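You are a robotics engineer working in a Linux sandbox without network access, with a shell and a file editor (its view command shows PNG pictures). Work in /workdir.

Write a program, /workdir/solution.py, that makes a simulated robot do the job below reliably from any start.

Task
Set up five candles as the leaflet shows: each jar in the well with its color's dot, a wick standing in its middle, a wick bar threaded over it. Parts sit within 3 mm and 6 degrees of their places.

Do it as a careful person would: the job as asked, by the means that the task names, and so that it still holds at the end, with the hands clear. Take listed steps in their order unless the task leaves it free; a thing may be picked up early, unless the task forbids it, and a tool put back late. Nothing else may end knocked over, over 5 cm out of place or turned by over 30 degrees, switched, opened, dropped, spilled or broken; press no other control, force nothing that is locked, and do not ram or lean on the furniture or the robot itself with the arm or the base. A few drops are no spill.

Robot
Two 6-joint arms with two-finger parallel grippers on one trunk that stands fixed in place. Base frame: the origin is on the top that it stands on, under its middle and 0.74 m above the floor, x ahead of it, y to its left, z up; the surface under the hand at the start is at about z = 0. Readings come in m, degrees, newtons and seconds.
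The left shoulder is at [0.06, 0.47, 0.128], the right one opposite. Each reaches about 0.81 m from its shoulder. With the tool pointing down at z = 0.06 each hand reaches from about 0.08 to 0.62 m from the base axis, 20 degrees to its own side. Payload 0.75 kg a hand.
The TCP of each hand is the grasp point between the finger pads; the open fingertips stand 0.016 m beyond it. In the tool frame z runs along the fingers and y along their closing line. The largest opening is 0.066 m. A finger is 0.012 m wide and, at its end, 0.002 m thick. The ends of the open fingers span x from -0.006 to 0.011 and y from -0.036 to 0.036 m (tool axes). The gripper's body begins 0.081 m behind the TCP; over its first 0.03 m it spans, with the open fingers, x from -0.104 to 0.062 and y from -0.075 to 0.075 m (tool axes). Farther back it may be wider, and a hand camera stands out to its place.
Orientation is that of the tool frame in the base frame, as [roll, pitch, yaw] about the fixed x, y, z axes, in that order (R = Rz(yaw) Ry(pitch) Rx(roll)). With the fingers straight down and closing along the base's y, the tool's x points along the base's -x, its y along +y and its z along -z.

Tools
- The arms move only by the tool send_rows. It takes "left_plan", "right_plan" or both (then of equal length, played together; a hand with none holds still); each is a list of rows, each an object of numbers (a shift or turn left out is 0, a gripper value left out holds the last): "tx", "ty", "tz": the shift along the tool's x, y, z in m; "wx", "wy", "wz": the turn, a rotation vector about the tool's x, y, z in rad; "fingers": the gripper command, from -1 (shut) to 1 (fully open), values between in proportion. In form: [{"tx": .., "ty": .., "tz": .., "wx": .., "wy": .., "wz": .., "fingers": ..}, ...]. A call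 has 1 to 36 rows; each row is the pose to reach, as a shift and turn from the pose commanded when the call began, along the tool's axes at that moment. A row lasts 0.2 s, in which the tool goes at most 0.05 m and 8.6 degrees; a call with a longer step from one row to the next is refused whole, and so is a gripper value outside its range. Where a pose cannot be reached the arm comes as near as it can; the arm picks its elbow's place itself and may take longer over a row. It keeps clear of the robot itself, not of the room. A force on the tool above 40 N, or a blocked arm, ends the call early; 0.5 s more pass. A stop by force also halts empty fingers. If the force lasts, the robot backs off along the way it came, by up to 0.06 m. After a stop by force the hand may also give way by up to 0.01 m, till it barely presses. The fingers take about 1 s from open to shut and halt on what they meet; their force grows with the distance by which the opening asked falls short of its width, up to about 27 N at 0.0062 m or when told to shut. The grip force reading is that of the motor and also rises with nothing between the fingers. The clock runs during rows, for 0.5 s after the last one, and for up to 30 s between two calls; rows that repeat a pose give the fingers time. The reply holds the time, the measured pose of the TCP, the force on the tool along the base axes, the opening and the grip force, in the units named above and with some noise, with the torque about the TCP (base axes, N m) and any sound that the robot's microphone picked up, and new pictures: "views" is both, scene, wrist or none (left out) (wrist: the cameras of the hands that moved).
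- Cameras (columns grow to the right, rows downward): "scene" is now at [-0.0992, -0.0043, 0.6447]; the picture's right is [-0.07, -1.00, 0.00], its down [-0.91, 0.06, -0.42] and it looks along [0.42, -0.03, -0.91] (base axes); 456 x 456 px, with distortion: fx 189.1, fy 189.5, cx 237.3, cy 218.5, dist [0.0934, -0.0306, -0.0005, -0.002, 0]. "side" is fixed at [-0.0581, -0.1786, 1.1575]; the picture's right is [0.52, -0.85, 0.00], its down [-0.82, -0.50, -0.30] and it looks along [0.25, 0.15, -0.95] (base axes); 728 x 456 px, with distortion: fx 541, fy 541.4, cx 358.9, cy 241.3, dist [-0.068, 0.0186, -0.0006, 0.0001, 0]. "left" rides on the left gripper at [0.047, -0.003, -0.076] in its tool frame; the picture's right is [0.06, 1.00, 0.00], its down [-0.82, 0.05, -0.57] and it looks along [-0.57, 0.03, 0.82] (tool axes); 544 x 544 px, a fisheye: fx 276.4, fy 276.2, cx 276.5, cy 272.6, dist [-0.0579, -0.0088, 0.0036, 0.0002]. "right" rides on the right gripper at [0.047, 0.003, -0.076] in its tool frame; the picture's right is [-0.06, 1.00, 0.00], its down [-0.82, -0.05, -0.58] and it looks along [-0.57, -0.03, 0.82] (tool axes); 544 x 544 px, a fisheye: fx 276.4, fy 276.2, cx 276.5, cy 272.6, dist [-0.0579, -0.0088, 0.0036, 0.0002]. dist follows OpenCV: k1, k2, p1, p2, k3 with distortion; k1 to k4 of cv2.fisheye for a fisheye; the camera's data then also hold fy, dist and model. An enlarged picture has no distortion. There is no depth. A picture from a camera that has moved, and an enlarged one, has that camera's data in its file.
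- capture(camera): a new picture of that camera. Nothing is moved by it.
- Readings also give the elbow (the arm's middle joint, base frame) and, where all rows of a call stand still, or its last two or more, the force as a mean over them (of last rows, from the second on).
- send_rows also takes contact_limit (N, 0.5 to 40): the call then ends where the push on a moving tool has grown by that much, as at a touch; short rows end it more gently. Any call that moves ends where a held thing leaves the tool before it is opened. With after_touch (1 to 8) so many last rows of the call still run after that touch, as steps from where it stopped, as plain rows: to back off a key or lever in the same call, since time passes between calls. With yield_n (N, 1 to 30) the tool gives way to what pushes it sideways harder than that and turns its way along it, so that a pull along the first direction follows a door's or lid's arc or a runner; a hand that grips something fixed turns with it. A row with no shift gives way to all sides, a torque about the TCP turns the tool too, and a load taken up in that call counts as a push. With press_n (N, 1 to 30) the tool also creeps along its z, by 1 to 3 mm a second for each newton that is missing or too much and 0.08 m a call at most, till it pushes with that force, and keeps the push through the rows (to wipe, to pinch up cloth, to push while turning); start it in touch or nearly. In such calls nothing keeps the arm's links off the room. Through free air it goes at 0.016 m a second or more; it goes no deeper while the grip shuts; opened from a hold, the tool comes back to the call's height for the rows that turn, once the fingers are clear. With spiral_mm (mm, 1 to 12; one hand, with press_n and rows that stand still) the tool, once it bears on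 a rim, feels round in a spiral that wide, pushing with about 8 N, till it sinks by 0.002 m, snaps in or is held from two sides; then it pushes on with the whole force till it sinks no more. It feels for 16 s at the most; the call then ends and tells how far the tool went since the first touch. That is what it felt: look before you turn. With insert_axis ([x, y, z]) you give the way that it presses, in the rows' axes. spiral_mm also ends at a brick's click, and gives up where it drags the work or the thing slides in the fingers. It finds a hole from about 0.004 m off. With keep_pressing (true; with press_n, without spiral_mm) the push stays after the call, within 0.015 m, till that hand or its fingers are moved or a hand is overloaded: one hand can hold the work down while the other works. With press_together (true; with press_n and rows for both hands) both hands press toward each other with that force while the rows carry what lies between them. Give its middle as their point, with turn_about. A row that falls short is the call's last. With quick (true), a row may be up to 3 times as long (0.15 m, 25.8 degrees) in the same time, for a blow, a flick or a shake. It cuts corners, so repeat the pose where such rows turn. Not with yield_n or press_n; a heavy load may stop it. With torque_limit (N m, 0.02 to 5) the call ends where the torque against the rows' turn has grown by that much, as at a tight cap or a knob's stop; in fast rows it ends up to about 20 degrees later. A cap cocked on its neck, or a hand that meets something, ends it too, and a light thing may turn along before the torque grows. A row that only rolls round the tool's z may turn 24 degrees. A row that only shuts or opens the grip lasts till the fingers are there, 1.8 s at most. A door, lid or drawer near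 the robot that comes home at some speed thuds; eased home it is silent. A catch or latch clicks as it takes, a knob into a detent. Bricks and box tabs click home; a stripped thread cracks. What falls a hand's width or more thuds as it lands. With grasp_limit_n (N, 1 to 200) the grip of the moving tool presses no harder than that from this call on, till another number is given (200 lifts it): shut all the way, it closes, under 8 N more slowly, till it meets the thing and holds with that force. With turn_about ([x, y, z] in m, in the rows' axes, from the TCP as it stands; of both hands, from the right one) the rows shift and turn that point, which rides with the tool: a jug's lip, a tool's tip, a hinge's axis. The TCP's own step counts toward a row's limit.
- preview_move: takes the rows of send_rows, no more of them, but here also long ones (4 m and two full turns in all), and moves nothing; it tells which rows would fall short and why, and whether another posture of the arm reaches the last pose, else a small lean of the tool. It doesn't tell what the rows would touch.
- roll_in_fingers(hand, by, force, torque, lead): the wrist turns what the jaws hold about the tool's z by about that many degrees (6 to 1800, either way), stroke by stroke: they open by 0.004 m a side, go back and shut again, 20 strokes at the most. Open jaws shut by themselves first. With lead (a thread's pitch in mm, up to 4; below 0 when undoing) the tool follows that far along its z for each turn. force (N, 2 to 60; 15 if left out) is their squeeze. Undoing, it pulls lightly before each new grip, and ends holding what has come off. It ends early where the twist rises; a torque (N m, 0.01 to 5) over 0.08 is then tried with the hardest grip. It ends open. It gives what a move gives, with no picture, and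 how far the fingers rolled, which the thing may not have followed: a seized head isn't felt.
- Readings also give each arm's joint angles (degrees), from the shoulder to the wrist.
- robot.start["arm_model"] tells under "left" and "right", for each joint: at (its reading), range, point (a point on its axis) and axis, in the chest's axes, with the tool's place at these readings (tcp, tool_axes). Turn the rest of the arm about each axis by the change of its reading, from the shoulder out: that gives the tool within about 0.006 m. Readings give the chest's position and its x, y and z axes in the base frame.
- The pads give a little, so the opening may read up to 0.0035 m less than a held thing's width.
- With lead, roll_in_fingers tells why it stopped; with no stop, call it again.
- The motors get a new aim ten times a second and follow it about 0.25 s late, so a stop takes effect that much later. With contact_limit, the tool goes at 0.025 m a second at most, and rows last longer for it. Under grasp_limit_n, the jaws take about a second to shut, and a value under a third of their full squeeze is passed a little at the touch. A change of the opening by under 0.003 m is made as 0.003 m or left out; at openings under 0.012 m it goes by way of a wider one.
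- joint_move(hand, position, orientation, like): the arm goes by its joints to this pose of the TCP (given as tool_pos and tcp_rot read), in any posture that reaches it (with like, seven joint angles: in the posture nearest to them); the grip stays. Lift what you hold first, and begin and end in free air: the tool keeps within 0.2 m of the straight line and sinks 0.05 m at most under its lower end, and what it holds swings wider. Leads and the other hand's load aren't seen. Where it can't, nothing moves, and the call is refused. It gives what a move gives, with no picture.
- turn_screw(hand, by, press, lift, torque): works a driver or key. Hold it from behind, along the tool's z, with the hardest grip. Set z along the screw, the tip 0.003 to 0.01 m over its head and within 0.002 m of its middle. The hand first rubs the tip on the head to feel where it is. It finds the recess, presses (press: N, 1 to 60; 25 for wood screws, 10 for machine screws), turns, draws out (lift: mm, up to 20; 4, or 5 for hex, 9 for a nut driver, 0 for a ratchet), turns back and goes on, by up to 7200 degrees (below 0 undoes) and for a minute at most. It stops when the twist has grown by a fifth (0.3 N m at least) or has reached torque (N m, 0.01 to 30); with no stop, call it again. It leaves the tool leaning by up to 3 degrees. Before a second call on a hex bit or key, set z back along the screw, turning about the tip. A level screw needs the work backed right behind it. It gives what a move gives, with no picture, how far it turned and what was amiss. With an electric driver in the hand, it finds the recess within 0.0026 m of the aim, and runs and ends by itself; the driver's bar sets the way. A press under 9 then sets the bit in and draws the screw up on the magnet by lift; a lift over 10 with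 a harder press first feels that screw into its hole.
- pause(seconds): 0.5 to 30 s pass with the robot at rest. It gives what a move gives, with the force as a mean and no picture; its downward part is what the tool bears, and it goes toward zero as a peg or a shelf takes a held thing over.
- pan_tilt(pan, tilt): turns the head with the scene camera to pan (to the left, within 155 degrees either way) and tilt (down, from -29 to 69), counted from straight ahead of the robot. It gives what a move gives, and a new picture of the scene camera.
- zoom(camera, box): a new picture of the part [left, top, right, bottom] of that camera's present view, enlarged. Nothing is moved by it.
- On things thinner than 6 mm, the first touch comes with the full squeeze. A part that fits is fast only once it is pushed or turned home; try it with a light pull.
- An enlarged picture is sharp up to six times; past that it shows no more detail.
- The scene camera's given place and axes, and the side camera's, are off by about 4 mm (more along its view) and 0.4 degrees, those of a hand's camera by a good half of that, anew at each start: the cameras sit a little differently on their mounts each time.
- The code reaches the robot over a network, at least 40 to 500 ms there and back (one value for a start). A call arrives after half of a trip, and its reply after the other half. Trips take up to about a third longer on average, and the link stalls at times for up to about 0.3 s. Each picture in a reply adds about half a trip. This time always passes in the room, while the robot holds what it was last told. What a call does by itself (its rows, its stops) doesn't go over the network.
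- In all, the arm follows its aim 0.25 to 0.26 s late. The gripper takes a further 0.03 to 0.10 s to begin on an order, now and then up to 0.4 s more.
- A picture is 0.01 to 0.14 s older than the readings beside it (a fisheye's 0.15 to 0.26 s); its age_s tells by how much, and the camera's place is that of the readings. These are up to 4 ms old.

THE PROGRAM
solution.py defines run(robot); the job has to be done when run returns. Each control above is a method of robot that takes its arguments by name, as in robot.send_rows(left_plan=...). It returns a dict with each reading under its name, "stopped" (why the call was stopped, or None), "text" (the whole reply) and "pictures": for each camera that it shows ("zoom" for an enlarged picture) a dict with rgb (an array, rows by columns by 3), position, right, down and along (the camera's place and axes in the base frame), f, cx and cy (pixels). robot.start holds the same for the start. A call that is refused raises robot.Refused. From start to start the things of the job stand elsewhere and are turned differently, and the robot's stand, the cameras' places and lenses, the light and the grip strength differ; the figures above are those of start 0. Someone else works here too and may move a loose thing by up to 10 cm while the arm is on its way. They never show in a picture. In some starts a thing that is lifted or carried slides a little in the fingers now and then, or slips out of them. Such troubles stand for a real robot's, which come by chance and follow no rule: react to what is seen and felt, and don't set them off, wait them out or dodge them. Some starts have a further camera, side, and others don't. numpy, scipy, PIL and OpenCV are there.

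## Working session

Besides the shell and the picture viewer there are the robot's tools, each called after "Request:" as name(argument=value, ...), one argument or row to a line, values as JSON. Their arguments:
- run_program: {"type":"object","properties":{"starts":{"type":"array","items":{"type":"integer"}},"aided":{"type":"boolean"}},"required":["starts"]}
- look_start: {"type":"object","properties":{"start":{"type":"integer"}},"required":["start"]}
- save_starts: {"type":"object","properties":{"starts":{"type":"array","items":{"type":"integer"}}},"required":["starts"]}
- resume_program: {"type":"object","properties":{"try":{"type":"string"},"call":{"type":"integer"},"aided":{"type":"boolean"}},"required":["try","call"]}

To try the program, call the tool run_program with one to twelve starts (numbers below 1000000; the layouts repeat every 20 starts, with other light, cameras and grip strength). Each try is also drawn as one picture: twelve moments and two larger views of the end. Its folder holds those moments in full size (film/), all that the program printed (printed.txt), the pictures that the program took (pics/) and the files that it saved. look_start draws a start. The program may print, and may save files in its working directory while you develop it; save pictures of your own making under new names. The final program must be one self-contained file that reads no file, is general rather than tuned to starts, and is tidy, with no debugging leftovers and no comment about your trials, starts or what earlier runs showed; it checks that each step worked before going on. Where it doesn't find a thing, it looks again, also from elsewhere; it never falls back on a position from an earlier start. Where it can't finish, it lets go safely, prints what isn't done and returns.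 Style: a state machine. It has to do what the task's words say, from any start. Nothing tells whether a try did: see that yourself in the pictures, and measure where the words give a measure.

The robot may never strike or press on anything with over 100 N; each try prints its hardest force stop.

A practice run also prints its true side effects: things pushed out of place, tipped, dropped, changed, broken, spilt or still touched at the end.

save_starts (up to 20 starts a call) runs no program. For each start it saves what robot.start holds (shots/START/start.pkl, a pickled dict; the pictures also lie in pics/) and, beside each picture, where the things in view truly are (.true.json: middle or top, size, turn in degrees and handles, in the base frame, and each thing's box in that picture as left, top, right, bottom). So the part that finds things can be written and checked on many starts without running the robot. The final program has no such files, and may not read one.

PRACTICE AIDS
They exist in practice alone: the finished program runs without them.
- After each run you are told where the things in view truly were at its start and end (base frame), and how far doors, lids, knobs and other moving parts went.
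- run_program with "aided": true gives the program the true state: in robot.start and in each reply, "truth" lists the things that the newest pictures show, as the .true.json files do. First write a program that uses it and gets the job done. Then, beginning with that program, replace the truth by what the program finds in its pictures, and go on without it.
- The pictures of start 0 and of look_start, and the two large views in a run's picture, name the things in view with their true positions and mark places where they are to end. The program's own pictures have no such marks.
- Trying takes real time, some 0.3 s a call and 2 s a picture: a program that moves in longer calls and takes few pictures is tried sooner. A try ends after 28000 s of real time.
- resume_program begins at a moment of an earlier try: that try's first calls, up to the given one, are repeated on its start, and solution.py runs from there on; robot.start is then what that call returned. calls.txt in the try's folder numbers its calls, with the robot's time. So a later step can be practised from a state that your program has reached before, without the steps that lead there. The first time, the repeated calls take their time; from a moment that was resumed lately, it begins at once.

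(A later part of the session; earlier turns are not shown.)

Request:
run_program(
  starts=[51,25],
  aided=true,
)

```text
start 51: the program ran to its end; ended at 1525 s after 814 calls; force stops 0; side effects: none; picture: runs/035_start51/film.png
truly, at the start (base frame, m): red candle jar middle [0.259, -0.5, 0.031], turned -47.0 degrees; waxed wick middle [0.365, -0.265, 0.051], turned -89.0 degrees; wick bar middle [0.518, 0.078, 0.008], turned 23.0 degrees; yellow candle jar middle [0.321, -0.625, 0.031], turned 64.0 degrees; waxed wick middle [0.365, -0.305, 0.051], turned -89.0 degrees; wick bar middle [0.436, -0.123, 0.008], turned 148.0 degrees; green candle jar middle [0.22, 0.094, 0.031], turned 111.0 degrees; waxed wick middle [0.366, -0.345, 0.051], turned -89.0 degrees; wick bar middle [0.359, -0.091, 0.008], turned 78.0 degrees; blue candle jar middle [0.316, 0.079, 0.031], turned -64.0 degrees; waxed wick middle [0.367, -0.385, 0.051], turned -89.0 degrees; wick bar middle [0.528, -0.085, 0.008], turned -149.0 degrees; purple candle jar middle [0.267, 0.241, 0.031], turned 169.0 degrees; waxed wick middle [0.368, -0.425, 0.051], turned -89.0 degrees; wick bar middle [0.469, -0.212, 0.008], turned -23.0 degrees; purple mosaic tile middle [0.374, 0.508, 0.008], turned 110.0 degrees
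truly, at the end (base frame, m): red candle jar middle [0.259, -0.036, 0.04], turned 13.0 degrees; waxed wick middle [0.259, -0.036, 0.061], turned -177.0 degrees; wick bar middle [0.262, -0.363, 0.074], turned -180.0 degrees; yellow candle jar middle [0.26, -0.117, 0.04], turned 154.0 degrees; waxed wick middle [0.259, -0.117, 0.061], turned -92.0 degrees; wick bar middle [0.26, -0.281, 0.074], turned -179.0 degrees; green candle jar middle [0.26, -0.2, 0.04], turned 96.0 degrees; waxed wick middle [0.26, -0.2, 0.061], turned -37.0 degrees; wick bar middle [0.26, -0.035, 0.074], turned 0.0 degrees; blue candle jar middle [0.26, -0.282, 0.04], turned -79.0 degrees; waxed wick middle [0.259, -0.282, 0.061], turned -100.0 degrees; wick bar middle [0.26, -0.117, 0.074], turned -180.0 degrees; purple candle jar middle [0.26, -0.364, 0.04], turned 76.0 degrees; waxed wick middle [0.26, -0.363, 0.061], turned -77.0 degrees; wick bar middle [0.26, -0.2, 0.074], turned 0.0 degrees; blue mosaic tile middle [0.26, 0.5, 0.008], turned -10.0 degrees
thread_bar: the wick does not stand in its place
thread_bar: the wick does not stand in its place
thread_bar: the wick does not stand in its place
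thread_bar: the wick does not stand in its place
thread_bar: test
All five candles are set up.

start 25: the program ran to its end; ended at 1452 s after 858 calls; force stops 0; side effects: none; picture: runs/035_start25/film.png
truly, at the start (base frame, m): red candle jar middle [0.281, -0.508, 0.031], turned 103.0 degrees; waxed wick middle [0.381, -0.233, 0.051], turned -109.0 degrees; wick bar middle [0.37, -0.147, 0.008], turned 150.0 degrees; yellow candle jar middle [0.243, -0.632, 0.031], turned -36.0 degrees; waxed wick middle [0.368, -0.27, 0.051], turned -109.0 degrees; wick bar middle [0.111, 0.117, 0.008], turned -173.0 degrees; green candle jar middle [0.147, 0.209, 0.031], turned 148.0 degrees; waxed wick middle [0.355, -0.308, 0.051], turned -109.0 degrees; wick bar middle [0.498, 0.055, 0.008], turned -10.0 degrees; blue candle jar middle [0.308, 0.147, 0.031], turned -78.0 degrees; waxed wick middle [0.342, -0.346, 0.051], turned -109.0 degrees; wick bar middle [0.36, -0.053, 0.008], turned -177.0 degrees; purple candle jar middle [0.329, 0.256, 0.031], turned 96.0 degrees; waxed wick middle [0.329, -0.384, 0.051], turned -109.0 degrees; wick bar middle [0.349, 0.028, 0.008], turned 82.0 degrees; white mosaic tile middle [0.31, 0.45, 0.008], turned -105.0 degrees
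truly, at the end (base frame, m): red candle jar middle [0.21, 0.014, 0.04], turned -167.0 degrees; waxed wick middle [0.209, -0.069, 0.061], turned -15.0 degrees; wick bar middle [0.209, -0.149, 0.074], turned -180.0 degrees; yellow candle jar middle [0.209, -0.069, 0.04], turned 85.0 degrees; waxed wick middle [0.211, 0.014, 0.061], turned -145.0 degrees; wick bar middle [0.209, -0.231, 0.074], turned 1.0 degrees; green candle jar middle [0.21, -0.151, 0.04], turned 134.0 degrees; waxed wick middle [0.21, -0.15, 0.061], turned -173.0 degrees; wick bar middle [0.21, -0.313, 0.074], turned 180.0 degrees; blue candle jar middle [0.209, -0.232, 0.04], turned -94.0 degrees; waxed wick middle [0.21, -0.232, 0.061], turned -133.0 degrees; wick bar middle [0.209, -0.068, 0.074], turned -180.0 degrees; purple candle jar middle [0.21, -0.314, 0.04], turned 125.0 degrees; waxed wick middle [0.21, -0.314, 0.061], turned -75.0 degrees; wick bar middle [0.21, 0.014, 0.074], turned -180.0 degrees; blue mosaic tile middle [0.21, 0.55, 0.008], turned -10.0 degrees
thread_bar: the wick does not stand in its place
check: no wick stands out of the bar
thread_bar: the wick does not stand in its place
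thread_bar: the wick does not stand in its place
thread_bar: test
All five candles are set up.
```

```bash
cd /workdir && sh dev/build.sh && wc solution.py dev/*.py && cat dev/build.sh && cat dev/rec.py
```

```text
  1930  11549  95187 solution.py
    58    418   3571 dev/arm0.py
    49    147   2753 dev/base.py
    27     94    794 dev/g.py
    57    172   3018 dev/kin.py
   124    481   3716 dev/p1_geometry.py
   238   1505  11417 dev/p2_view.py
   160   1047   7924 dev/p3_parts.py
    38    294   2024 dev/p4_hand.py
   279   1677  13870 dev/p5_arm.py
   354   2290  18096 dev/p6_things.py
   174   1377  10234 dev/p7_plan.py
   541   2786  27017 dev/p8_job.py
    22     92    889 dev/rec.py
   124   1024   6486 dev/v0.py
    51    166   3118 dev/x_exp.py
    30    106   1129 dev/x_knock.py
    32    126   1267 dev/x_lay.py
    24    138   1207 dev/x_near.py
    27     70   1655 dev/x_ramp.py
  4339  25559 215372 total
#!/bin/sh
cd /workdir/dev; cat p[1-9]_*.py $1 rec.py > ../solution.py; python3 -m py_compile ../solution.py


import pickle as _pickle, traceback as _tb
class Recorder:
    def __init__(self, robot):
        self._robot, self._log, self.start, self.Refused = robot, [], robot.start, robot.Refused
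        self._log.append(('start', {}, dict(robot.start)))
    def __getattr__(self, name):
        def call(**k):
            try: r = getattr(self._robot, name)(**k)
            except self.Refused as e:
                self._log.append((name, k, str(e))); raise
            self._log.append((name, k, {**r, 'pictures': {c: {a: b for a, b in p.items() if a != 'rgb'} for c, p in (r.get('pictures') or {}).items()}}))
            return r
        return call
    def note(self, *a): self._log.append(('note', {}, a))
_inner = run
def run(robot):
    r = Recorder(robot)
    try: _inner(r)
    except Exception: print(_tb.format_exc()[-900:])
    finally: _pickle.dump(r._log, open('log.pkl', 'wb'))
```

```bash
cd /workdir && cat dev/p1_*.py dev/p2_*.py
```

```text
"""Sets up five candles: the jars in their wells, a wick in each jar, a bar over each wick."""
import copy
from collections import Counter, namedtuple

import cv2
import numpy as np
from scipy.spatial.transform import Rotation

# Sizes of the parts, in metres.
SLATE_TOP, SLATE_NEAR, SLATE_FAR, SLATE_HALF = 0.018, -0.058, 0.046, 0.21
WELL_R, WELL_PITCH, WELL_FLOOR = 0.02865, 0.082, 0.0087
DOT_X, DOT_R = -0.044, 0.008
JAR_R, JAR_INNER, JAR_H, JAR_FLOOR = 0.0277, 0.0245, 0.0615, 0.007
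WICK_R, WICK_H, TAB_R, TAB_H = 0.00185, 0.0893, 0.01, 0.0005
HOLDER_L, HOLDER_W, HOLDER_H, HOLDER_PITCH, HOLDER_FLOOR = 0.105, 0.02, 0.012, 0.04, 0.006
BAR_L, BAR_W, BAR_H, BAR_FOOT, HOLE_R = 0.0388, 0.0081, 0.0156, 0.005, 0.0026
LEAFLET_L, LEAFLET_W, LEAFLET_H = 0.21, 0.097, 0.265

# Ranges of hue, saturation and value.
PAINTS = {'red': ((-14, 18), (0.42, 1), (0.2, 1)), 'yellow': ((36, 66), (0.46, 1), (0.3, 1)),
          'green': ((115, 150), (0.36, 1), (0.2, 1)), 'blue': ((203, 233), (0.42, 1), (0.2, 1)),
          'purple': ((238, 290), (0.3, 1), (0.2, 1)), 'light wood': ((26, 68), (0.09, 0.46), (0.62, 1)),
          'dark wood': ((12, 40), (0.2, 0.6), (0.2, 0.62)), 'white': ((0, 360), (0, 0.14), (0.74, 1)),
          'table': ((125, 178), (0.1, 0.36), (0.3, 1))}
SLATE_GREY = (0.51, 0.57, 0.65)
COLOURS = ('red', 'yellow', 'green', 'blue', 'purple')

TABLE_AREA = np.array([(-0.06, -0.76), (0.70, 0.56)])
UP = np.array([0.0, 0.0, 1.0])
DOWN = np.diag([-1.0, 1.0, -1.0])


# ---------------------------------------------------------------- geometry

def unit(v):
    v = np.asarray(v, float)
    return v / np.maximum(np.linalg.norm(v, axis=-1, keepdims=True), 1e-12)


def turn(vector):
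    return cv2.Rodrigues(np.asarray(vector, float))[0]


def turn_of(R):
    return Rotation.from_matrix(R).as_rotvec()


def about(axis, degrees):
    return turn(np.radians(degrees) * np.eye(3)['xyz'.index(axis)])


def pose(p=(0, 0, 0), R=np.eye(3)):
    T = np.eye(4)
    T[:3, :3], T[:3, 3] = R, p
    return T


def twist(x):
    return pose(x[:3], turn(x[3:]))


def twist_of(T):
    return np.r_[T[:3, 3], turn_of(T[:3, :3])]


def inv(T):
    return pose(-T[:3, :3].T @ T[:3, 3], T[:3, :3].T)


def apply(T, points):
    return np.asarray(points, float) @ T[:3, :3].T + T[:3, 3]


def way(T, goal):
    """The shift and the turn from a pose to another, along and about the base's axes."""
    return np.r_[goal[:3, 3] - T[:3, 3], turn_of(goal[:3, :3] @ T[:3, :3].T)]


def raised(T, height):
    return pose((0, 0, height)) @ T


def heading(v):
    return np.degrees(np.arctan2(v[1], v[0]))


def wrap(degrees, period=360):
    return (degrees + period / 2) % period - period / 2


def lean(T):
    """The angle between a frame's z axis and the vertical, in degrees."""
    return np.degrees(np.arccos(np.clip(T[2, 2], -1, 1)))


def turn_to(direction):
    """The shortest turn from the vertical to a direction."""
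    return turn(unit(np.cross(UP, direction)) * np.arccos(np.clip(direction[2], -1, 1)))


def upright(T):
    """The frame turned the shortest way to have its z axis vertical."""
    return pose(T[:3, 3], turn_to(T[:3, 2]).T @ T[:3, :3])


def on_level(T, height=0.0):
    """The frame stood upright on a level plane."""
    return pose((*T[:2, 3], height), upright(T)[:3, :3])


def apart(a, b):
    """The horizontal distance between two points."""
    return float(np.hypot(a[0] - b[0], a[1] - b[1]))


def grid(*axes):
    return np.stack(np.meshgrid(*axes, indexing='ij'), -1).reshape(-1, len(axes))


def tool_pose(p, yaw=0.0, tilt=0.0):
    """Fingers down and leaning by tilt toward the heading yaw, the camera behind them."""
    return pose(p, about('z', yaw) @ about('y', -tilt) @ DOWN)


# ---------------------------------------------------------------- pictures

class View:
    """A picture, its lens and the pose T of its camera."""

    def __init__(self, picture):
        self.rgb = np.asarray(picture['rgb'], np.float32)
        self.smooth = cv2.GaussianBlur(self.rgb, (0, 0), 0.8)
        axes = np.column_stack([picture['right'], picture['down'], picture['along']])
        self.given = pose(picture['position'], Rotation.from_matrix(axes).as_matrix())
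        self.T = self.given
        self.f = np.array([picture['f'], picture.get('fy', picture['f'])])
        self.c = np.array([picture['cx'], picture['cy']])
        self.model, self.dist = picture.get('model'), picture.get('dist')
        self.usable = np.zeros(self.rgb.shape[:2], np.uint8)
        self.usable[2:-2, 2:-2] = 1
        if self.model == 'fisheye':
            rows, columns = np.indices(self.usable.shape)
            self.usable[np.hypot(columns - self.c[0], rows - self.c[1]) > 0.96 * self.f[0]] = 0

    def project(self, points):
        """The pixels of points given in the camera's frame."""
        x, y, z = np.moveaxis(np.asarray(points, float), -1, 0)
        if self.model == 'fisheye':
            r = np.maximum(np.hypot(x, y), 1e-9)
            angle = np.minimum(np.arctan2(r, z), 1.6)
            gain = angle * np.polyval(np.r_[self.dist[::-1], 1], angle ** 2) / r
            u, v = x * gain, y * gain
        else:
            u, v = x / np.maximum(z, 1e-3), y / np.maximum(z, 1e-3)
            if self.model:
                k1, k2, p1, p2, k3 = self.dist
                s = np.minimum(u * u + v * v, 3.0)
                gain = 1 + s * (k1 + s * (k2 + s * k3))
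                u, v = (u * gain + 2 * p1 * u * v + p2 * (s + 2 * u * u),
                        v * gain + p1 * (s + 2 * v * v) + 2 * p2 * u * v)
        return np.stack([u, v], -1) * self.f + self.c

    def pixels(self, points):
        return self.project(apply(inv(self.T), points))

    def at_height(self, point, z):
        """The point at the height z that the picture shows in the same place as the point given."""
        ray = point - self.T[:3, 3]
        return point + ray * (z - point[2]) / ray[2]

    def sees(self, uv):
        return sample(self.usable, uv, cv2.INTER_NEAREST) > 0

    def paint(self, name):
        """1 where the picture has the named colour, else 0."""
        hue, saturation, value = cv2.split(cv2.cvtColor(self.smooth / 255, cv2.COLOR_RGB2HSV))
        (hue0, hue1), (saturation0, saturation1), (value0, value1) = PAINTS[name]
        return (((hue - hue0) % 360 <= hue1 - hue0) & (saturation >= saturation0) & (saturation <= saturation1)
                & (value >= value0) & (value <= value1) & (self.usable > 0)).astype(np.float32)

    def tinted(self):
        """The view with the slate's grey taken out, so that only coloured things have edges."""
        view, grey = copy.copy(self), unit(SLATE_GREY).astype(np.float32)
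        view.smooth = self.smooth - (self.smooth @ grey)[..., None] * grey
        return view

    def cover(self, bodies, margin):
        """True where the picture has the hulls of some sets of points."""
        mask = np.zeros_like(self.usable)
        for points in bodies:
            points = apply(inv(self.T), points)
            if points[:, 2].max() > 0.01:
                hull = cv2.convexHull(np.clip(self.project(points), -5000, 5000).astype(np.int32))
                cv2.fillConvexPoly(mask, hull, 1)
                cv2.polylines(mask, [hull], True, 1, 2 * margin)
        return mask > 0

    def without(self, bodies, margin=3, openings=()):
        """The view that leaves out of account what lies behind some bodies, but for their openings."""
        view = copy.copy(self)
        view.usable = self.usable * (self.cover(openings, 1) | ~self.cover(bodies, margin))
        return view


def sample(image, uv, mode=cv2.INTER_LINEAR):
    flat = np.asarray(uv, np.float32).reshape(-1, 2)
    rows = np.resize(flat, (len(flat) // 1000 + 1, 1000, 2))
    values = cv2.remap(image, rows, None, mode).reshape((-1,) + image.shape[2:])
    return values[:len(flat)].reshape(np.shape(uv)[:-1] + image.shape[2:])


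def edge_field(image, usable, blur):
    """How surely an edge runs through each pixel, as a vector at twice the edge's angle."""
    gx, gy = cv2.Sobel(image, -1, 1, 0) / 8, cv2.Sobel(image, -1, 0, 1) / 8
    a, b = (gx * gx - gy * gy).sum(-1), 2 * (gx * gy).sum(-1)
    weight = cv2.erode(usable.astype(np.uint8), np.ones((3, 3))) / (np.hypot(a, b) + 16)
    return cv2.GaussianBlur(np.dstack([a * weight, b * weight]), (0, 0), blur)


def doubled(normals):
    return np.c_[normals[:, 0] ** 2 - normals[:, 1] ** 2, 2 * normals[:, 0] * normals[:, 1]]


class Overhead:
    """The level plane at height z as a view shows it; rows run along x, columns along y."""

    def __init__(self, view, z, step):
        self.step = step
        xs, ys = (np.arange(*TABLE_AREA[:, i], step) for i in (0, 1))
        self.points = grid(xs, ys, [z]).reshape(len(xs), len(ys), 3)
        self.uv = view.pixels(self.points)
        self.usable = view.sees(self.uv)

    def take(self, image):
        return sample(image, self.uv)

    def gather(self, field, points, weights):
        """At each place, the weighted sum of the field at the points that lie so far from it."""
        cells = np.rint(points[:, :2] / self.step).astype(int)
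        half = np.abs(cells).max(0)
        kernel = np.zeros(2 * half + 1, np.float32)
        np.add.at(kernel, tuple((cells + half).T), weights)
        return cv2.filter2D(field.astype(np.float32), -1, kernel, borderType=cv2.BORDER_CONSTANT)

    def peaks(self, score, yaws, least, spacing, most):
        """The poses on the table at which score(yaw), a map, is highest."""
        maps = np.array([score(yaw) for yaw in yaws])
        best, found = maps.max(0), []
        while len(found) < most and best.max() > least:
            cell = np.unravel_index(np.argmax(best), best.shape)
            found.append(pose(self.points[cell] * (1, 1, 0), about('z', yaws[np.argmax(maps[:, cell[0], cell[1]])])))
            best[np.linalg.norm(self.points - self.points[cell], axis=-1) < spacing] = -1
        return found


# ---------------------------------------------------------------- fitting outlines to pictures
# An outline is a function of the eye's place in the thing's own frame.
# It gives the points on the edges to be seen from there, and the edges' directions.

def ring(centre, radius, count, start=0.0, end=2 * np.pi):
    angles = start + (np.arange(count) + 0.5) / count * (end - start)
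    out = np.c_[np.cos(angles), np.sin(angles), np.zeros(count)]
    return np.asarray(centre) + radius * out, np.cross(UP, out)


def line(a, b, count):
    a, b = np.asarray(a, float), np.asarray(b, float)
    return a + (np.arange(count)[:, None] + 0.5) / count * (b - a), np.tile(unit(b - a), (count, 1))


def join(edges):
    return np.vstack([e[0] for e in edges]), np.vstack([e[1] for e in edges])


def mounted(M, outline):
    """The outline of a thing in a frame in which it has the pose M."""
    def moved(eye):
        points, tangents = outline(apply(inv(M), eye))
        return apply(M, points), tangents @ M[:3, :3].T
    return moved


def linearise(view, T, outline):
    """The outline's pixels, their normals, and how the pixels move with a twist of T."""
    M = inv(view.T) @ T
    points, tangents = outline(inv(M)[:3, 3])
    uv = view.project(apply(M, points))
    along = unit(view.project(apply(M, points + 1e-4 * tangents)) - uv)
    slopes = [(view.project(apply(M @ twist(e), points)) - uv) / 1e-5 for e in np.eye(6) * 1e-5]
    return uv, np.c_[-along[:, 1], along[:, 0]], np.stack(slopes, -1)


def nearest_edges(view, uv, normals, reach):
    """How far along each normal an edge lies, how much it counts, and whether the place is in sight."""
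    steps = np.arange(-reach - 1, reach + 1.01, 0.5)
    across = uv[:, None] + steps[None, :, None] * normals[:, None]
    along = np.c_[normals[:, 1], -normals[:, 0]][:, None]
    profile = sum(sample(view.smooth, across + k * along) for k in (-1, 0, 1)) / 3
    slope = np.linalg.norm(profile[:, 2:] - profile[:, :-2], axis=-1)
    slope *= view.sees(across[:, 1:-1])
    before, here, after = slope[:, :-2], slope[:, 1:-1], slope[:, 2:]
    peak = (here >= before) & (here > after) & (here > 2) & (before > 0) & (after > 0)
    k = np.argmax(np.sqrt(here) * peak * np.exp(-0.5 * (steps[2:-2] / reach) ** 2), 1)
    i = np.arange(len(k))
    a, b, c = before[i, k], here[i, k], after[i, k]
    weight = peak[i, k] * np.minimum(b / 10, 1)
    offset = steps[k + 2] + 0.25 * (a - c) / np.minimum(a - 2 * b + c, -1e-6)
    return np.where(weight > 0, offset, 0), weight, view.sees(uv)


class Fit:
    """The pose T near a guess at which an outline lies on the edges in a view.

    spread tells how far the guess may be off, along and about the thing's axes.
    """

    def __init__(self, view, guess, outline, spread, reaches=(6, 4, 3, 2, 2), start=None):
        self.T = guess if start is None else start
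        prior = np.diag(1 / np.asarray(spread, float) ** 2)
        for reach in reaches:
            uv, normals, slopes = linearise(view, self.T, outline)
            offset, weight, self.seen = nearest_edges(view, uv, normals, reach)
            A, x, moved = np.einsum('ni,nij->nj', normals, slopes), np.zeros(6), twist_of(inv(guess) @ self.T)
            for scale in np.geomspace(reach, max(reach / 4, 0.6), 6):
                w = weight / (1 + ((offset - A @ x) / scale) ** 2) ** 2
                self.information = A.T @ (A * w[:, None])
                x = np.linalg.solve(self.information + prior, A.T @ (w * offset) - prior @ moved)
            self.T = self.T @ twist(x)
        self.matched = (weight > 0) & (np.abs(offset - A @ x) < 1) & self.seen
        self.quality = self.matched.sum() / max(self.seen.sum(), 0.3 * len(uv))
        self.merit = self.matched.sum() - (self.seen & ~self.matched).sum()

    @property
    def place(self):
        return self.T[:3, 3]


def locate(view, guess, outline, spread, moves, tries=1, blur=1.2, reaches=(3, 3, 2, 2)):
    """The best of the fits that start from those twists of a guess which lay the outline best on edges."""
    field, (uv, normals, slopes) = edge_field(view.smooth, view.usable, blur), linearise(view, guess, outline)
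    wanted = doubled(normals) / len(uv)
    scores = np.concatenate([(sample(field, uv + np.einsum('nij,kj->kni', slopes, part)) * wanted).sum((1, 2))
                             for part in np.array_split(moves, 1 + len(moves) // 1000)])
    across = np.einsum('ni,nij->nj', normals, slopes)
    metric, fits = across.T @ across / len(across), []
    for _ in range(tries):
        best = moves[np.argmax(scores)]
        fits.append(Fit(view, guess, outline, spread, reaches, guess @ twist(best)))
        scores[((moves - best) @ metric * (moves - best)).sum(1) < blur ** 2] = -np.inf
    return best_of(fits)


def best_of(fits):
    return max(fits, key=lambda fit: fit.merit)


def twists(**ranges):
    """All twists with shifts x, y, z and turns rx, ry, rz in given ranges: the reach to either side, the step."""
    axes = [ranges.get(name, (0, 1)) for name in ('x', 'y', 'z', 'rx', 'ry', 'rz')]
    return grid(*[step * np.arange(-round(reach / step), round(reach / step) + 1) for reach, step in axes])
```

```bash
cd /workdir && cat dev/p3_*.py dev/p4_*.py dev/p5_*.py
```

```text
# ---------------------------------------------------------------- the parts' looks

def well_place(index):
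    return np.array([0, (2 - index) * WELL_PITCH, SLATE_TOP])


def slate_outline(eye):
    edges = []
    for index in range(5):
        edges += [ring(well_place(index), WELL_R, 48), ring(well_place(index) + (DOT_X, 0, 0), DOT_R, 20)]
    corners = np.array([(SLATE_NEAR, -SLATE_HALF, SLATE_TOP), (SLATE_FAR, -SLATE_HALF, SLATE_TOP),
                        (SLATE_FAR, SLATE_HALF, SLATE_TOP), (SLATE_NEAR, SLATE_HALF, SLATE_TOP)])
    for a, b in zip(corners, np.roll(corners, -1, 0)):
        if (eye - a) @ np.cross(b - a, UP) < 0:
            edges.append(line(a, b, int(np.linalg.norm(b - a) / 0.006)))
    return join(edges)


def flanks(eye, radius, low, high, count):
    """The two edges of an upright cylinder, and the angles between which it faces the eye."""
    middle, half = np.arctan2(eye[1], eye[0]), np.arccos(radius / max(np.hypot(eye[0], eye[1]), radius))
    feet = [radius * np.array([np.cos(a), np.sin(a), 0]) for a in (middle - half, middle + half)]
    return [line(p + low * UP, p + high * UP, count) for p in feet], (middle - half, middle + half)


def bevel(eye, one, other, count, arc=()):
    """The outer edge of a band between two rings, each given by its radius and height."""
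    (a, tangents), (b, _) = (ring(z * UP, radius, count, *arc) for radius, z in (one, other))
    outward = np.cross(tangents, eye - a) * np.sign(eye[2] - one[1])
    return np.where((outward * (a - b)).sum(1, keepdims=True) > 0, a, b), tangents


def jar_outline(eye, sunk=False):
    """sunk: the jar stands in a well, which hides its heel."""
    lip, heel = ((JAR_R - 0.0008, JAR_H), (JAR_R, JAR_H - 0.001)), ((JAR_R - 0.0013, 0), (JAR_R, 0.0019))
    sides, facing = flanks(eye, JAR_R, 0.014 if sunk else 0.004, JAR_H - 0.012, 12)
    if eye[2] > JAR_H + 0.01:
        edges = [bevel(eye, *lip, 48), ring(JAR_H * UP, JAR_INNER, 48)]
    else:
        edges = [bevel(eye, *lip, 32, facing)]
    if np.hypot(eye[0], eye[1]) > 1.15 * JAR_R:
        edges += sides
        if not sunk:
            edges.append(bevel(eye, *heel, 32, facing) if eye[2] > -0.01 else bevel(eye, *heel, 48))
    return join(edges)


def wick_outline(eye):
    tip = (WICK_H - WICK_R) * UP
    across = unit(np.cross(UP, eye - tip))
    facing = np.column_stack([across, unit(np.cross(eye - tip, across)), unit(eye - tip)])
    points, tangents = ring((0, 0, 0), WICK_R, 10, 0, np.pi)
    behind = np.arctan2(-eye[1], -eye[0])
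    edges = [(tip + points @ facing.T, tangents @ facing.T),
             ring(TAB_H * UP, TAB_R, 24, behind + 0.45, behind + 2 * np.pi - 0.45)]
    if np.hypot(eye[0], eye[1]) > 0.012:
        edges += flanks(eye, WICK_R, 0.014, WICK_H - 0.004, 16)[0]
    return join(edges)


def bar_outline(eye):
    edges = [ring(BAR_H * UP, HOLE_R, 12)]
    for side in (-1, 1):
        x, y = side * BAR_L, side * BAR_W
        edges += [line((-BAR_L, y, BAR_H), (BAR_L, y, BAR_H), 24), line((x, -BAR_W, BAR_H), (x, BAR_W, BAR_H), 8)]
        if side * eye[1] > BAR_W + 0.25 * eye[2]:
            edges.append(line((-0.027, y, BAR_FOOT), (0.027, y, BAR_FOOT), 12))
        if side * eye[0] > BAR_L + 0.25 * eye[2]:
            edges.append(line((x, -BAR_W, 0), (x, BAR_W, 0), 6))
    return join(edges)


def holder_outline(eye):
    corners = np.array([(-1, -1, 1), (1, -1, 1), (1, 1, 1), (-1, 1, 1)]) * (HOLDER_L, HOLDER_W, HOLDER_H)
    edges = []
    for a, b in zip(corners, np.roll(corners, -1, 0)):
        drop = HOLDER_H * UP if (eye - a) @ np.cross(b - a, UP) > 0 else 0
        edges.append(line(a - drop, b - drop, int(np.linalg.norm(b - a) / 0.005)))
    return join(edges)


# ---------------------------------------------------------------- finding things in a picture

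def find_slate(view):
    plane, (points, tangents) = Overhead(view, SLATE_TOP, 0.002), slate_outline(UP)
    field = edge_field(plane.take(view.smooth), plane.usable, 1.2)

    def score(yaw):
        R = about('z', yaw)
        wanted = doubled(tangents @ R.T * (1, -1, 0)) / len(points)
        return sum(plane.gather(field[..., k], points @ R.T, wanted[:, k]) for k in (0, 1))

    return [Fit(view, guess, slate_outline, [0.01, 0.01, 0.005, 0.007, 0.007, 0.05])
            for guess in plane.peaks(score, range(-40, 41, 2), 0.05, 1, 1)]


def find_blobs(view, colour):
    """The places on the table where the picture has a jar's colour all through a jar's room."""
    painted = view.paint(colour) + 0.45 * (view.usable == 0)
    planes = [Overhead(view, z, 0.002) for z in (0.004, JAR_H / 2, JAR_H - 0.004)]
    field = np.mean([plane.take(painted) for plane in planes], 0)
    disc = grid(*[np.arange(-JAR_R, JAR_R, 0.002)] * 2)
    disc = disc[np.hypot(*disc.T) < JAR_R]
    return planes[0].peaks(lambda yaw: planes[0].gather(field, disc, 1 / len(disc)), [0], 0.55, 0.05, 3)


def find_blocks(view, paint, size, outline, most, base=0.0):
    """Fits of an oblong thing of one colour, of the given half length, half width and height."""
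    length, width, height = size
    plane = Overhead(view, base + 0.7 * height, 0.002)
    field = plane.take(view.paint(paint))
    points = grid(*[np.arange(-half - 0.016, half + 0.016, 0.001) for half in (length, width)], [0])
    beyond = np.maximum(np.abs(points[:, 0]) - length, np.abs(points[:, 1]) - width)
    weights = (beyond < 0) / (beyond < 0).sum() - (beyond > 0.005) / (beyond > 0.005).sum()
    guesses = plane.peaks(lambda yaw: plane.gather(field, points @ about('z', yaw).T, weights),
                          np.arange(0, 180, 0.2 / length), 0.42, 0.03, most)
    moves = twists(x=(0.006, 0.001), y=(0.006, 0.001), rz=(0.005 / length, 0.00125 / length))
    return [locate(view, raised(guess, base), outline, [0.01, 0.01, 0.002, 0.005, 0.005, 0.2], moves, 2)
            for guess in guesses]


def thin_lines(view):
    """1 where the picture has a pale line as thin as a wick, else 0."""
    size = 2 * int(2.5 * WICK_R * view.f[0] / view.T[2, 3]) + 3
    pale = cv2.GaussianBlur(view.rgb, (0, 0), 0.5).min(-1)
    return ((cv2.morphologyEx(pale, cv2.MORPH_TOPHAT, np.ones((size, size))) > 22) * view.usable).astype(np.float32)


def stem_seen(view, T):
    """How much of the stem of a wick near the pose T the picture shows."""
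    steps = np.arange(-0.003, 0.0031, 0.0005)
    stems = grid(steps, steps, np.linspace(0.015, WICK_H - 0.003, 20)).reshape(-1, 20, 3)
    return sample(thin_lines(view), view.pixels(apply(T, stems))).mean(1).max()


def find_stems(view):
    """The feet of pale stems that stand on the table, and the middles and headings of those that lie on it."""
    lines, planes = thin_lines(view), [Overhead(view, z, 0.0015) for z in np.arange(0.006, WICK_H, 0.01)]
    low, stem = planes[0].take(lines), grid(np.arange(-0.04, 0.04, 0.001), [0], [0])
    standing = planes[0].peaks(lambda yaw: np.mean([plane.take(lines) for plane in planes], 0), [0], 0.7, 0.02, 12)
    lying = planes[0].peaks(lambda yaw: planes[0].gather(low, stem @ about('z', yaw).T, 1 / len(stem)),
                            range(0, 180, 3), 0.7, 0.04, 12)
    return standing, lying


def find_leaflets(view):
    """Poses of the standing leaflets, from the white foot of their front."""
    plane = Overhead(view, 0, 0.004)
    white, table = plane.take(view.paint('white')), plane.take(view.paint('table'))
    along, ends = np.arange(-LEAFLET_L, LEAFLET_L, 0.002), np.r_[-0.24:-0.218:0.002, 0.22:0.242:0.002]
    strips = [(white, grid([0.004, 0.008], along, [0]), 0.5), (table, grid([-0.012, -0.008], along, [0]), 0.5),
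              (white, grid([0.004, 0.008], ends, [0]), -0.2)]

    def score(yaw):
        return sum(plane.gather(field, points @ about('z', yaw).T, weight / len(points))
                   for field, points, weight in strips)

    return [T @ pose((LEAFLET_W, 0, 0)) for T in plane.peaks(score, range(-30, 31), 0.62, 0.3, 2)]


# ---------------------------------------------------------------- the hand's shape, in the tool frame
# A finger's points are given in millimetres, their y counted outward from its tip's inner face.

FULL_OPENING = 0.066
FINGER_EDGES = [((7.1, 0.1, 16.8), (-0.9, 0.1, 16.8), 5), ((-1.9, 0.1, 16.8), (-19.1, 4.9, -33.2), 20),
                ((8.1, 2.0, 16.8), (14.4, 14.4, -13.2), 14)]
FINGER_BLADE = [(8.1, 0, 16.8), (8.1, 2, 16.8), (-1.9, 0, 16.8), (14.4, 14.4, -13.2), (21, 27.5, -45),
                (-10.5, 2.5, -8), (-19.1, 4.9, -33.2), (-27.5, 7.2, -58), (0, 6, -60)]
FINGER_ROOT = [(29, 6, -49), (31, 22, -50), (23, 26, -58), (26, 5.5, -57), (-18, 6.5, -70), (10, 34, -69)]
RAIL = grid([-0.035, -0.012, 0.01, 0.03], np.linspace(-0.075, 0.075, 11), [-0.07])


def on_finger(points, opening, side):
    return (np.asarray(points) / 1000 + (0, opening / 2, 0)) * (1, side, 1)


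def finger_outline(opening):
    return join([line(*on_finger((a, b), opening, side), count) for a, b, count in FINGER_EDGES for side in (-1, 1)])


def hand_hulls(opening):
    """Convex pieces that cover what a hand's camera sees of the hand."""
    rail = grid([-0.02, 0.02], np.linspace(-0.075, 0.075, 7), [-0.068, -0.09])
    return [rail] + [on_finger(piece, opening, side) for piece in (FINGER_BLADE, FINGER_ROOT) for side in (-1, 1)]


def hand_points(opening):
    """Points on the outside of the hand."""
    finger = [(x, y, z) for z in (16.8, 8, 0, -10, -20, -32, -45, -58)
              for x in (-2 - 0.34 * (16.8 - z), 3, 30 if z < -40 else 8 + 0.21 * (16.8 - z))
              for y in (0.1 * (16.8 - z), 2 + 0.41 * (16.8 - z))]
    body = [RAIL, grid([-0.035, 0.03], np.linspace(-0.075, 0.075, 5), [-0.1, -0.13]),
            grid([0.045, 0.062], [-0.014, 0, 0.014], [-0.068, -0.095]),
            grid([-0.106, -0.085, -0.06], [-0.024, 0, 0.024], [-0.081, -0.11, -0.14]),
            grid([-0.04, 0.04], [-0.04, 0.04], [-0.16, -0.2])]
    return np.vstack([on_finger(finger, opening, side) for side in (-1, 1)] + body)


# ---------------------------------------------------------------- an arm

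class Trouble(Exception):
    """A step did not work."""


class Arm:
    """One arm. Its poses are true ones: the readings, corrected by what its camera has seen of the slate."""

    JOINTS = [0, 1, 3, 4, 5, 6]
    ROW_KEYS = ('tx', 'ty', 'tz', 'wx', 'wy', 'wz')
    # Joint offsets, the shift of the base, the shift and the turn of the camera on its mount.
    ERROR_SPREAD = np.r_[np.radians([1.5, 1.5, 1.5, 3, 3, 3]), 0.006, 0.006, 0.002, [0.002] * 3, [0.004] * 3]

    def __init__(self, robot, side):
        self.robot, self.side = robot, side
        self.sign = 1 if side == 'left' else -1
        model, chest = robot.start['arm_model'][side], np.array(robot.start['chest position'])
        self.q0 = np.radians(model['at'])[self.JOINTS]
        self.limits = np.radians(model['range'])[self.JOINTS]
        self.points = np.array(model['point'])[self.JOINTS] + chest
        self.axes = unit(np.array(model['axis'])[self.JOINTS])
        self.home = pose(model['tcp'] + chest, Rotation.from_matrix(np.transpose(model['tool_axes'])).as_matrix())
        self.shoulder, self.parking = self.points[1], tool_pose((0.21, 0.5 * self.sign, 0.28))
        self.read(robot.start)
        self.aim, self.stopped, self.laden = self.q, False, False
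        self.nominal_mount = inv(self.forward(self.q)) @ self.capture().given
        self.errors, self.expected_errors = np.zeros(15), np.zeros(15)
        self.error_spread = self.ERROR_SPREAD.copy()
        self.sightings, self.drift = [], np.eye(4)
        self.learned_lag = np.zeros((2, 6))

    def chain(self, q):
        """The tool's pose and the joints' axes and points at the angles q, by the arm's nominal model."""
        T, axes, points = np.eye(4), [], []
        for axis, point, angle in zip(self.axes, self.points, q - self.q0):
            axes.append(T[:3, :3] @ axis)
            points.append(apply(T, point))
            R = turn(axis * angle)
            T = T @ pose(point - R @ point, R)
        return T @ self.home, np.array(axes), np.array(points)

    def forward(self, q):
        return self.chain(q)[0]

    def inverse(self, goal, q):
        for _ in range(20):
            T, axes, points = self.chain(q)
            J, miss = np.vstack([np.cross(axes, T[:3, 3] - points).T, axes.T]), way(T, goal)
            if np.abs(miss).max() < 1e-5:
                return q
            step = np.linalg.solve(J.T @ J + 1e-8 * np.eye(6), J.T @ miss)
            q = q + step / max(1, np.abs(step).max() / 0.4)
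        return None

    def true(self, q, errors=None):
        if errors is None:
            return self.drift @ self.true(q, self.errors)
        return pose(errors[6:9]) @ self.forward(q + errors[:6])

    def mount(self, errors=None):
        errors = self.errors if errors is None else errors
        return pose(errors[9:12], turn(errors[12:])) @ self.nominal_mount

    @property
    def tool(self):
        return self.true(self.q)

    def stretch(self, T):
        return np.linalg.norm(apply(T, (0, 0, -0.2)) - self.shoulder)

    def drawn_in(self, T):
        """The pose moved toward the shoulder as far as is needed to reach it."""
        while self.stretch(T) > 0.582 and apart(T[:3, 3], self.shoulder) > 0.3:
            T = pose(0.005 * unit((self.shoulder - apply(T, (0, 0, -0.2))) * (1, 1, 0))) @ T
        return T

    def backed(self, T, distance):
        """The pose from which the fingers go straight to T, as far as it can be reached."""
        return self.drawn_in(T @ pose((0, 0, -distance)))

    def solve(self, T, near=None):
        """The joint readings at which the tool is truly at T, or None if it can't be."""
        if not 0.14 < self.stretch(T) < 0.592:
            return None
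        if near is None:
            waist = -self.sign * heading(apply(T, (0, 0, -0.2)) - self.shoulder)
            near = np.radians([waist, 10, 90, 0, 80, wrap(waist + self.sign * heading(-T[:3, 0]))])
        q = self.inverse(pose(-self.errors[6:9]) @ inv(self.drift) @ T, near + self.errors[:6])
        if q is None:
            return None
        q = q - self.errors[:6]
        margin, wrist_bend = np.minimum(q - self.limits[:, 0], self.limits[:, 1] - q).min(), q[4]
        return q if margin > np.radians(4) and wrist_bend > np.radians(12) else None

    def read(self, reply):
        self.angles = reply[self.side + '_joint angles']
        self.opening = reply[self.side + '_opening']
        turned = Rotation.from_euler('xyz', reply[self.side + '_tcp_rot'], degrees=True).as_matrix()
        coarse = np.radians(self.angles)[self.JOINTS]
        fine = self.inverse(pose(reply[self.side + '_tool_pos'], turned), coarse)
        self.q = coarse if fine is None else fine

    # -- its camera

    def capture(self):
        return View(self.robot.capture(camera=self.side)['pictures'][self.side])

    def look(self):
        view = self.capture()
        view.T = self.tool @ self.mount()
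        return view

    def overlooking(self, place, swing, tilt, height):
        """The tool's pose for a view of a place from a height, swung aside from the line to the shoulder."""
        yaw = heading(place - self.shoulder) + swing
        eye = place * (1, 1, 0) + about('z', yaw) @ (-height * np.tan(np.radians(tilt + 8)), 0, height)
        return self.drawn_in(tool_pose(eye, yaw, tilt) @ pose(-self.nominal_mount[:3, 3]))

    def past_hand(self, view):
        """The view without what the hand hides."""
        return view.without([apply(self.tool, hull) for hull in hand_hulls(self.opening)])

    def find_mount(self):
        """Measures from the look of its own fingers how the camera sits on the hand."""
        view = self.capture()
        view.T, edges = self.nominal_mount, finger_outline(self.opening)
        moves = twists(x=(0.009, 0.001), y=(0.009, 0.001), z=(0.009, 0.001))
        fit = locate(view, np.eye(4), lambda eye: edges, [0.01] * 3 + [0.004] * 3, moves, 3, 2, (6, 4, 3, 2, 2))
        if fit.quality > 0.6:
            self.expected_errors[9:] = self.errors[9:] = twist_of(inv(fit.T))
            self.error_spread[9:12] = 0.0003

    def learn(self, view, fit, slate):
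        """Refines the arm's errors with a fit of the slate, whose place is known, to a view."""
        covariance = np.linalg.inv(fit.information / 0.25 + np.eye(6)) + np.diag([0.0005] * 3 + [0.002] * 3) ** 2
        weight = np.linalg.cholesky(np.linalg.inv(covariance)).T
        self.sightings.append((self.q, inv(view.T) @ fit.T, weight, slate))

        def misses(errors):
            return np.array([w @ twist_of(inv(known) @ self.true(q, errors) @ self.mount(errors) @ seen)
                             for q, seen, w, known in self.sightings[-30:]])

        prior = 1 / self.error_spread ** 2
        for _ in range(2):
            miss = misses(self.errors)
            J = np.stack([(misses(self.errors + e) - miss) / 1e-5 for e in np.eye(15) * 1e-5], -1)
            trust = 1 / (1 + (miss ** 2).sum(1) / 30) if len(miss) > 3 else np.ones(len(miss))
            H = np.einsum('n,nki,nkj->ij', trust, J, J) + np.diag(prior)
            g = np.einsum('n,nki,nk->i', trust, J, miss) + prior * (self.errors - self.expected_errors)
            self.errors = self.errors - np.linalg.solve(H, g)
        return self.tool @ self.mount() @ self.sightings[-1][1]

    # -- its moves

    def lag(self, q):
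        """By how much an aim must lead each joint to move it down (row 0) and up (row 1)."""
        T, axes, points = self.chain(q)
        moment = 0.85 * points[2] + 1.45 * points[4] + 0.08 * T[:3, 2] - 2.3 * points[1]
        load = axes[1] @ np.cross(moment, -UP)
        sag = 0.45 * apart(T[:3, 3], self.shoulder) * self.laden
        return np.radians([[-0.12, -0.65 - 2.2 * load - sag, -0.72, -0.15, -0.2, -0.2],
                           [0.12, 0.28 - 0.62 * load - sag, 0.1, 0.15, 0.12, 0.2]]) + self.learned_lag

    def anchor(self):
        """Sets the command to a known pose where the arm is: at the start and after a stop it is not known."""
        aim = self.q + self.lag(self.q).mean(0)
        T = self.forward(aim)
        orientation = Rotation.from_matrix(T[:3, :3]).as_euler('xyz', degrees=True).tolist()
        self.read(self.robot.joint_move(hand=self.side, position=T[:3, 3].tolist(),
                                        orientation=orientation, like=self.angles))
        self.aim, self.stopped = aim, False

    def send(self, aims, opening=None):
        """Commands a row for each of the joint aims."""
        rows, last = [], self.aim
        for aim in aims:
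            step = twist_of(inv(self.forward(last)) @ self.forward(aim))
            count = int(max(np.linalg.norm(step[:3]) / 0.04, np.linalg.norm(step[3:]) / 0.13)) + 1
            rows += [last + (aim - last) * (k + 1) / count for k in range(count)]
            last = aim
        while rows:
            count = next((k for k, q in enumerate(rows[:36]) if np.abs(q - self.aim).sum() > 2.6), 36)
            part, rows = rows[:count], rows[count:]
            start = inv(self.forward(self.aim))
            plan = [dict(zip(self.ROW_KEYS, twist_of(start @ self.forward(q)).tolist())) for q in part]
            if opening is not None:
                plan[0]['fingers'] = 2 * opening / FULL_OPENING - 1
            reply = self.robot.send_rows(**{self.side + '_plan': plan})
            self.read(reply)
            self.aim = part[-1]
            self.robot.note('sent', self.side, self.aim, self.q)
            if reply['stopped'] or 'as far as the arm can' in reply['text']:
                self.aim, self.stopped = self.q, True
                raise Trouble(reply['stopped'] or 'out of reach')

    def path(self, goals, step):
        """The joint readings along straight lines through the goals; none if one is out of reach."""
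        path = [self.q]
        for goal in goals:
            start, end = path[-1], self.solve(goal)
            if end is None:
                return []
            origin = self.true(start)[:3, 3]
            count = int(max(np.linalg.norm(goal[:3, 3] - origin) / step, np.abs(end - start).max() / 0.11)) + 1
            for t in np.arange(1, count + 1) / count:
                q = start + t * (end - start)
                straight = self.solve(pose(origin + t * (goal[:3, 3] - origin), self.true(q)[:3, :3]), q)
                path.append(q if straight is None else straight)
        return path

    def move(self, *goals, speed=0.12, opening=None):
        """Goes through the goals, leading each joint by its friction, and eases into the last."""
        path = self.path(goals, 0.2 * speed)
        if not path:
            raise Trouble('out of reach')
        aims, lead = [], self.aim - self.q
        for last, q in zip(path, path[1:]):
            low, high = self.lag(q)
            lead = np.where(q - last > 3e-4, high, np.where(last - q > 3e-4, low, lead))
            aims.append(q + lead)
        before = ([self.aim] + aims)[-2]
        aims[-1:] = [before + t * (aims[-1] - before) for t in (0.5, 0.8, 0.95, 1, 1)]
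        self.send(aims, opening)
        return path[-1] - path[-2], lead

    def learn_lag(self, step, lead):
        """Takes to heart how far the joints that made a step in free air are behind their aims."""
        surprise = np.clip(self.aim - self.q - lead, -0.006, 0.006)
        self.learned_lag[(step > 0).astype(int), range(6)] += 0.35 * (np.abs(step) > 3e-4) * surprise

    def levers(self, point):
        """How a point on the tool moves with each joint."""
        T, axes, points = self.chain(self.q + self.errors[:6])
        return np.cross(axes, apply(T, point) - points).T

    def step(self, step, shares=(0.5, 1, 1)):
        """Turns some joints by a little, and lets the others rest in the middle of their friction."""
        lag = self.lag(self.q)
        lead = np.where(step > 0, lag[1], lag[0])
        change = self.q + np.where(step != 0, step + lead, lag.mean(0)) - self.aim
        self.send([self.aim + share * change for share in shares])
        return step, lead

    def sink(self, depth, point):
        """Lowers a point on the tool by the shoulder alone, which strays least."""
        self.step(np.eye(6)[1] * depth / -self.levers(point)[2, 1], (0.3, 0.55, 0.75, 0.9, 1, 1, 1))

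    def miss(self, goal, held, above):
        """The way from the frame held to a pose; from above, the way that will be left after sinking."""
        miss = way(self.tool @ held, goal)
        if above:
            arc = self.levers(held[:3, 3])[:, 1]
            miss[:3] += above * UP - arc * (1, 1, 0) * miss[2] / arc[2]
        return miss

    def settle(self, goal, held=np.eye(4), above=0.0, within=0.001, height=0.002, tries=8):
        """Brings the frame held, given in the tool's frame, to a pose or so far above it, in free air."""
        for attempt in range(tries + 1):
            miss = self.miss(goal, held, above)
            self.robot.note('settle', attempt, miss)
            aside, level = np.hypot(*miss[:2]), abs(miss[2]) < height and np.linalg.norm(miss[3:]) < 0.03
            if level and aside < within:
                return True
            if attempt == tries:
                return False
            if level and aside < 0.004:
                levers, step = self.levers(held[:3, 3])[:2], np.zeros(6)
                step[[0, 4]] = np.linalg.solve(levers[:, [0, 4]], miss[:2])
                self.learn_lag(*self.step(step * (np.linalg.norm(levers * step, axis=0) > 0.0003)))
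            else:
                T = pose(apply(self.tool, held[:3, 3]) + miss[:3], goal[:3, :3]) @ inv(held)
                self.learn_lag(*self.move(*([raised(T, 0.009)] if miss[2] > -0.005 else []), T, speed=0.03))

    def grip(self, opening, heavy=False):
        self.laden = heavy
        self.send([self.aim] * 2, opening)
```

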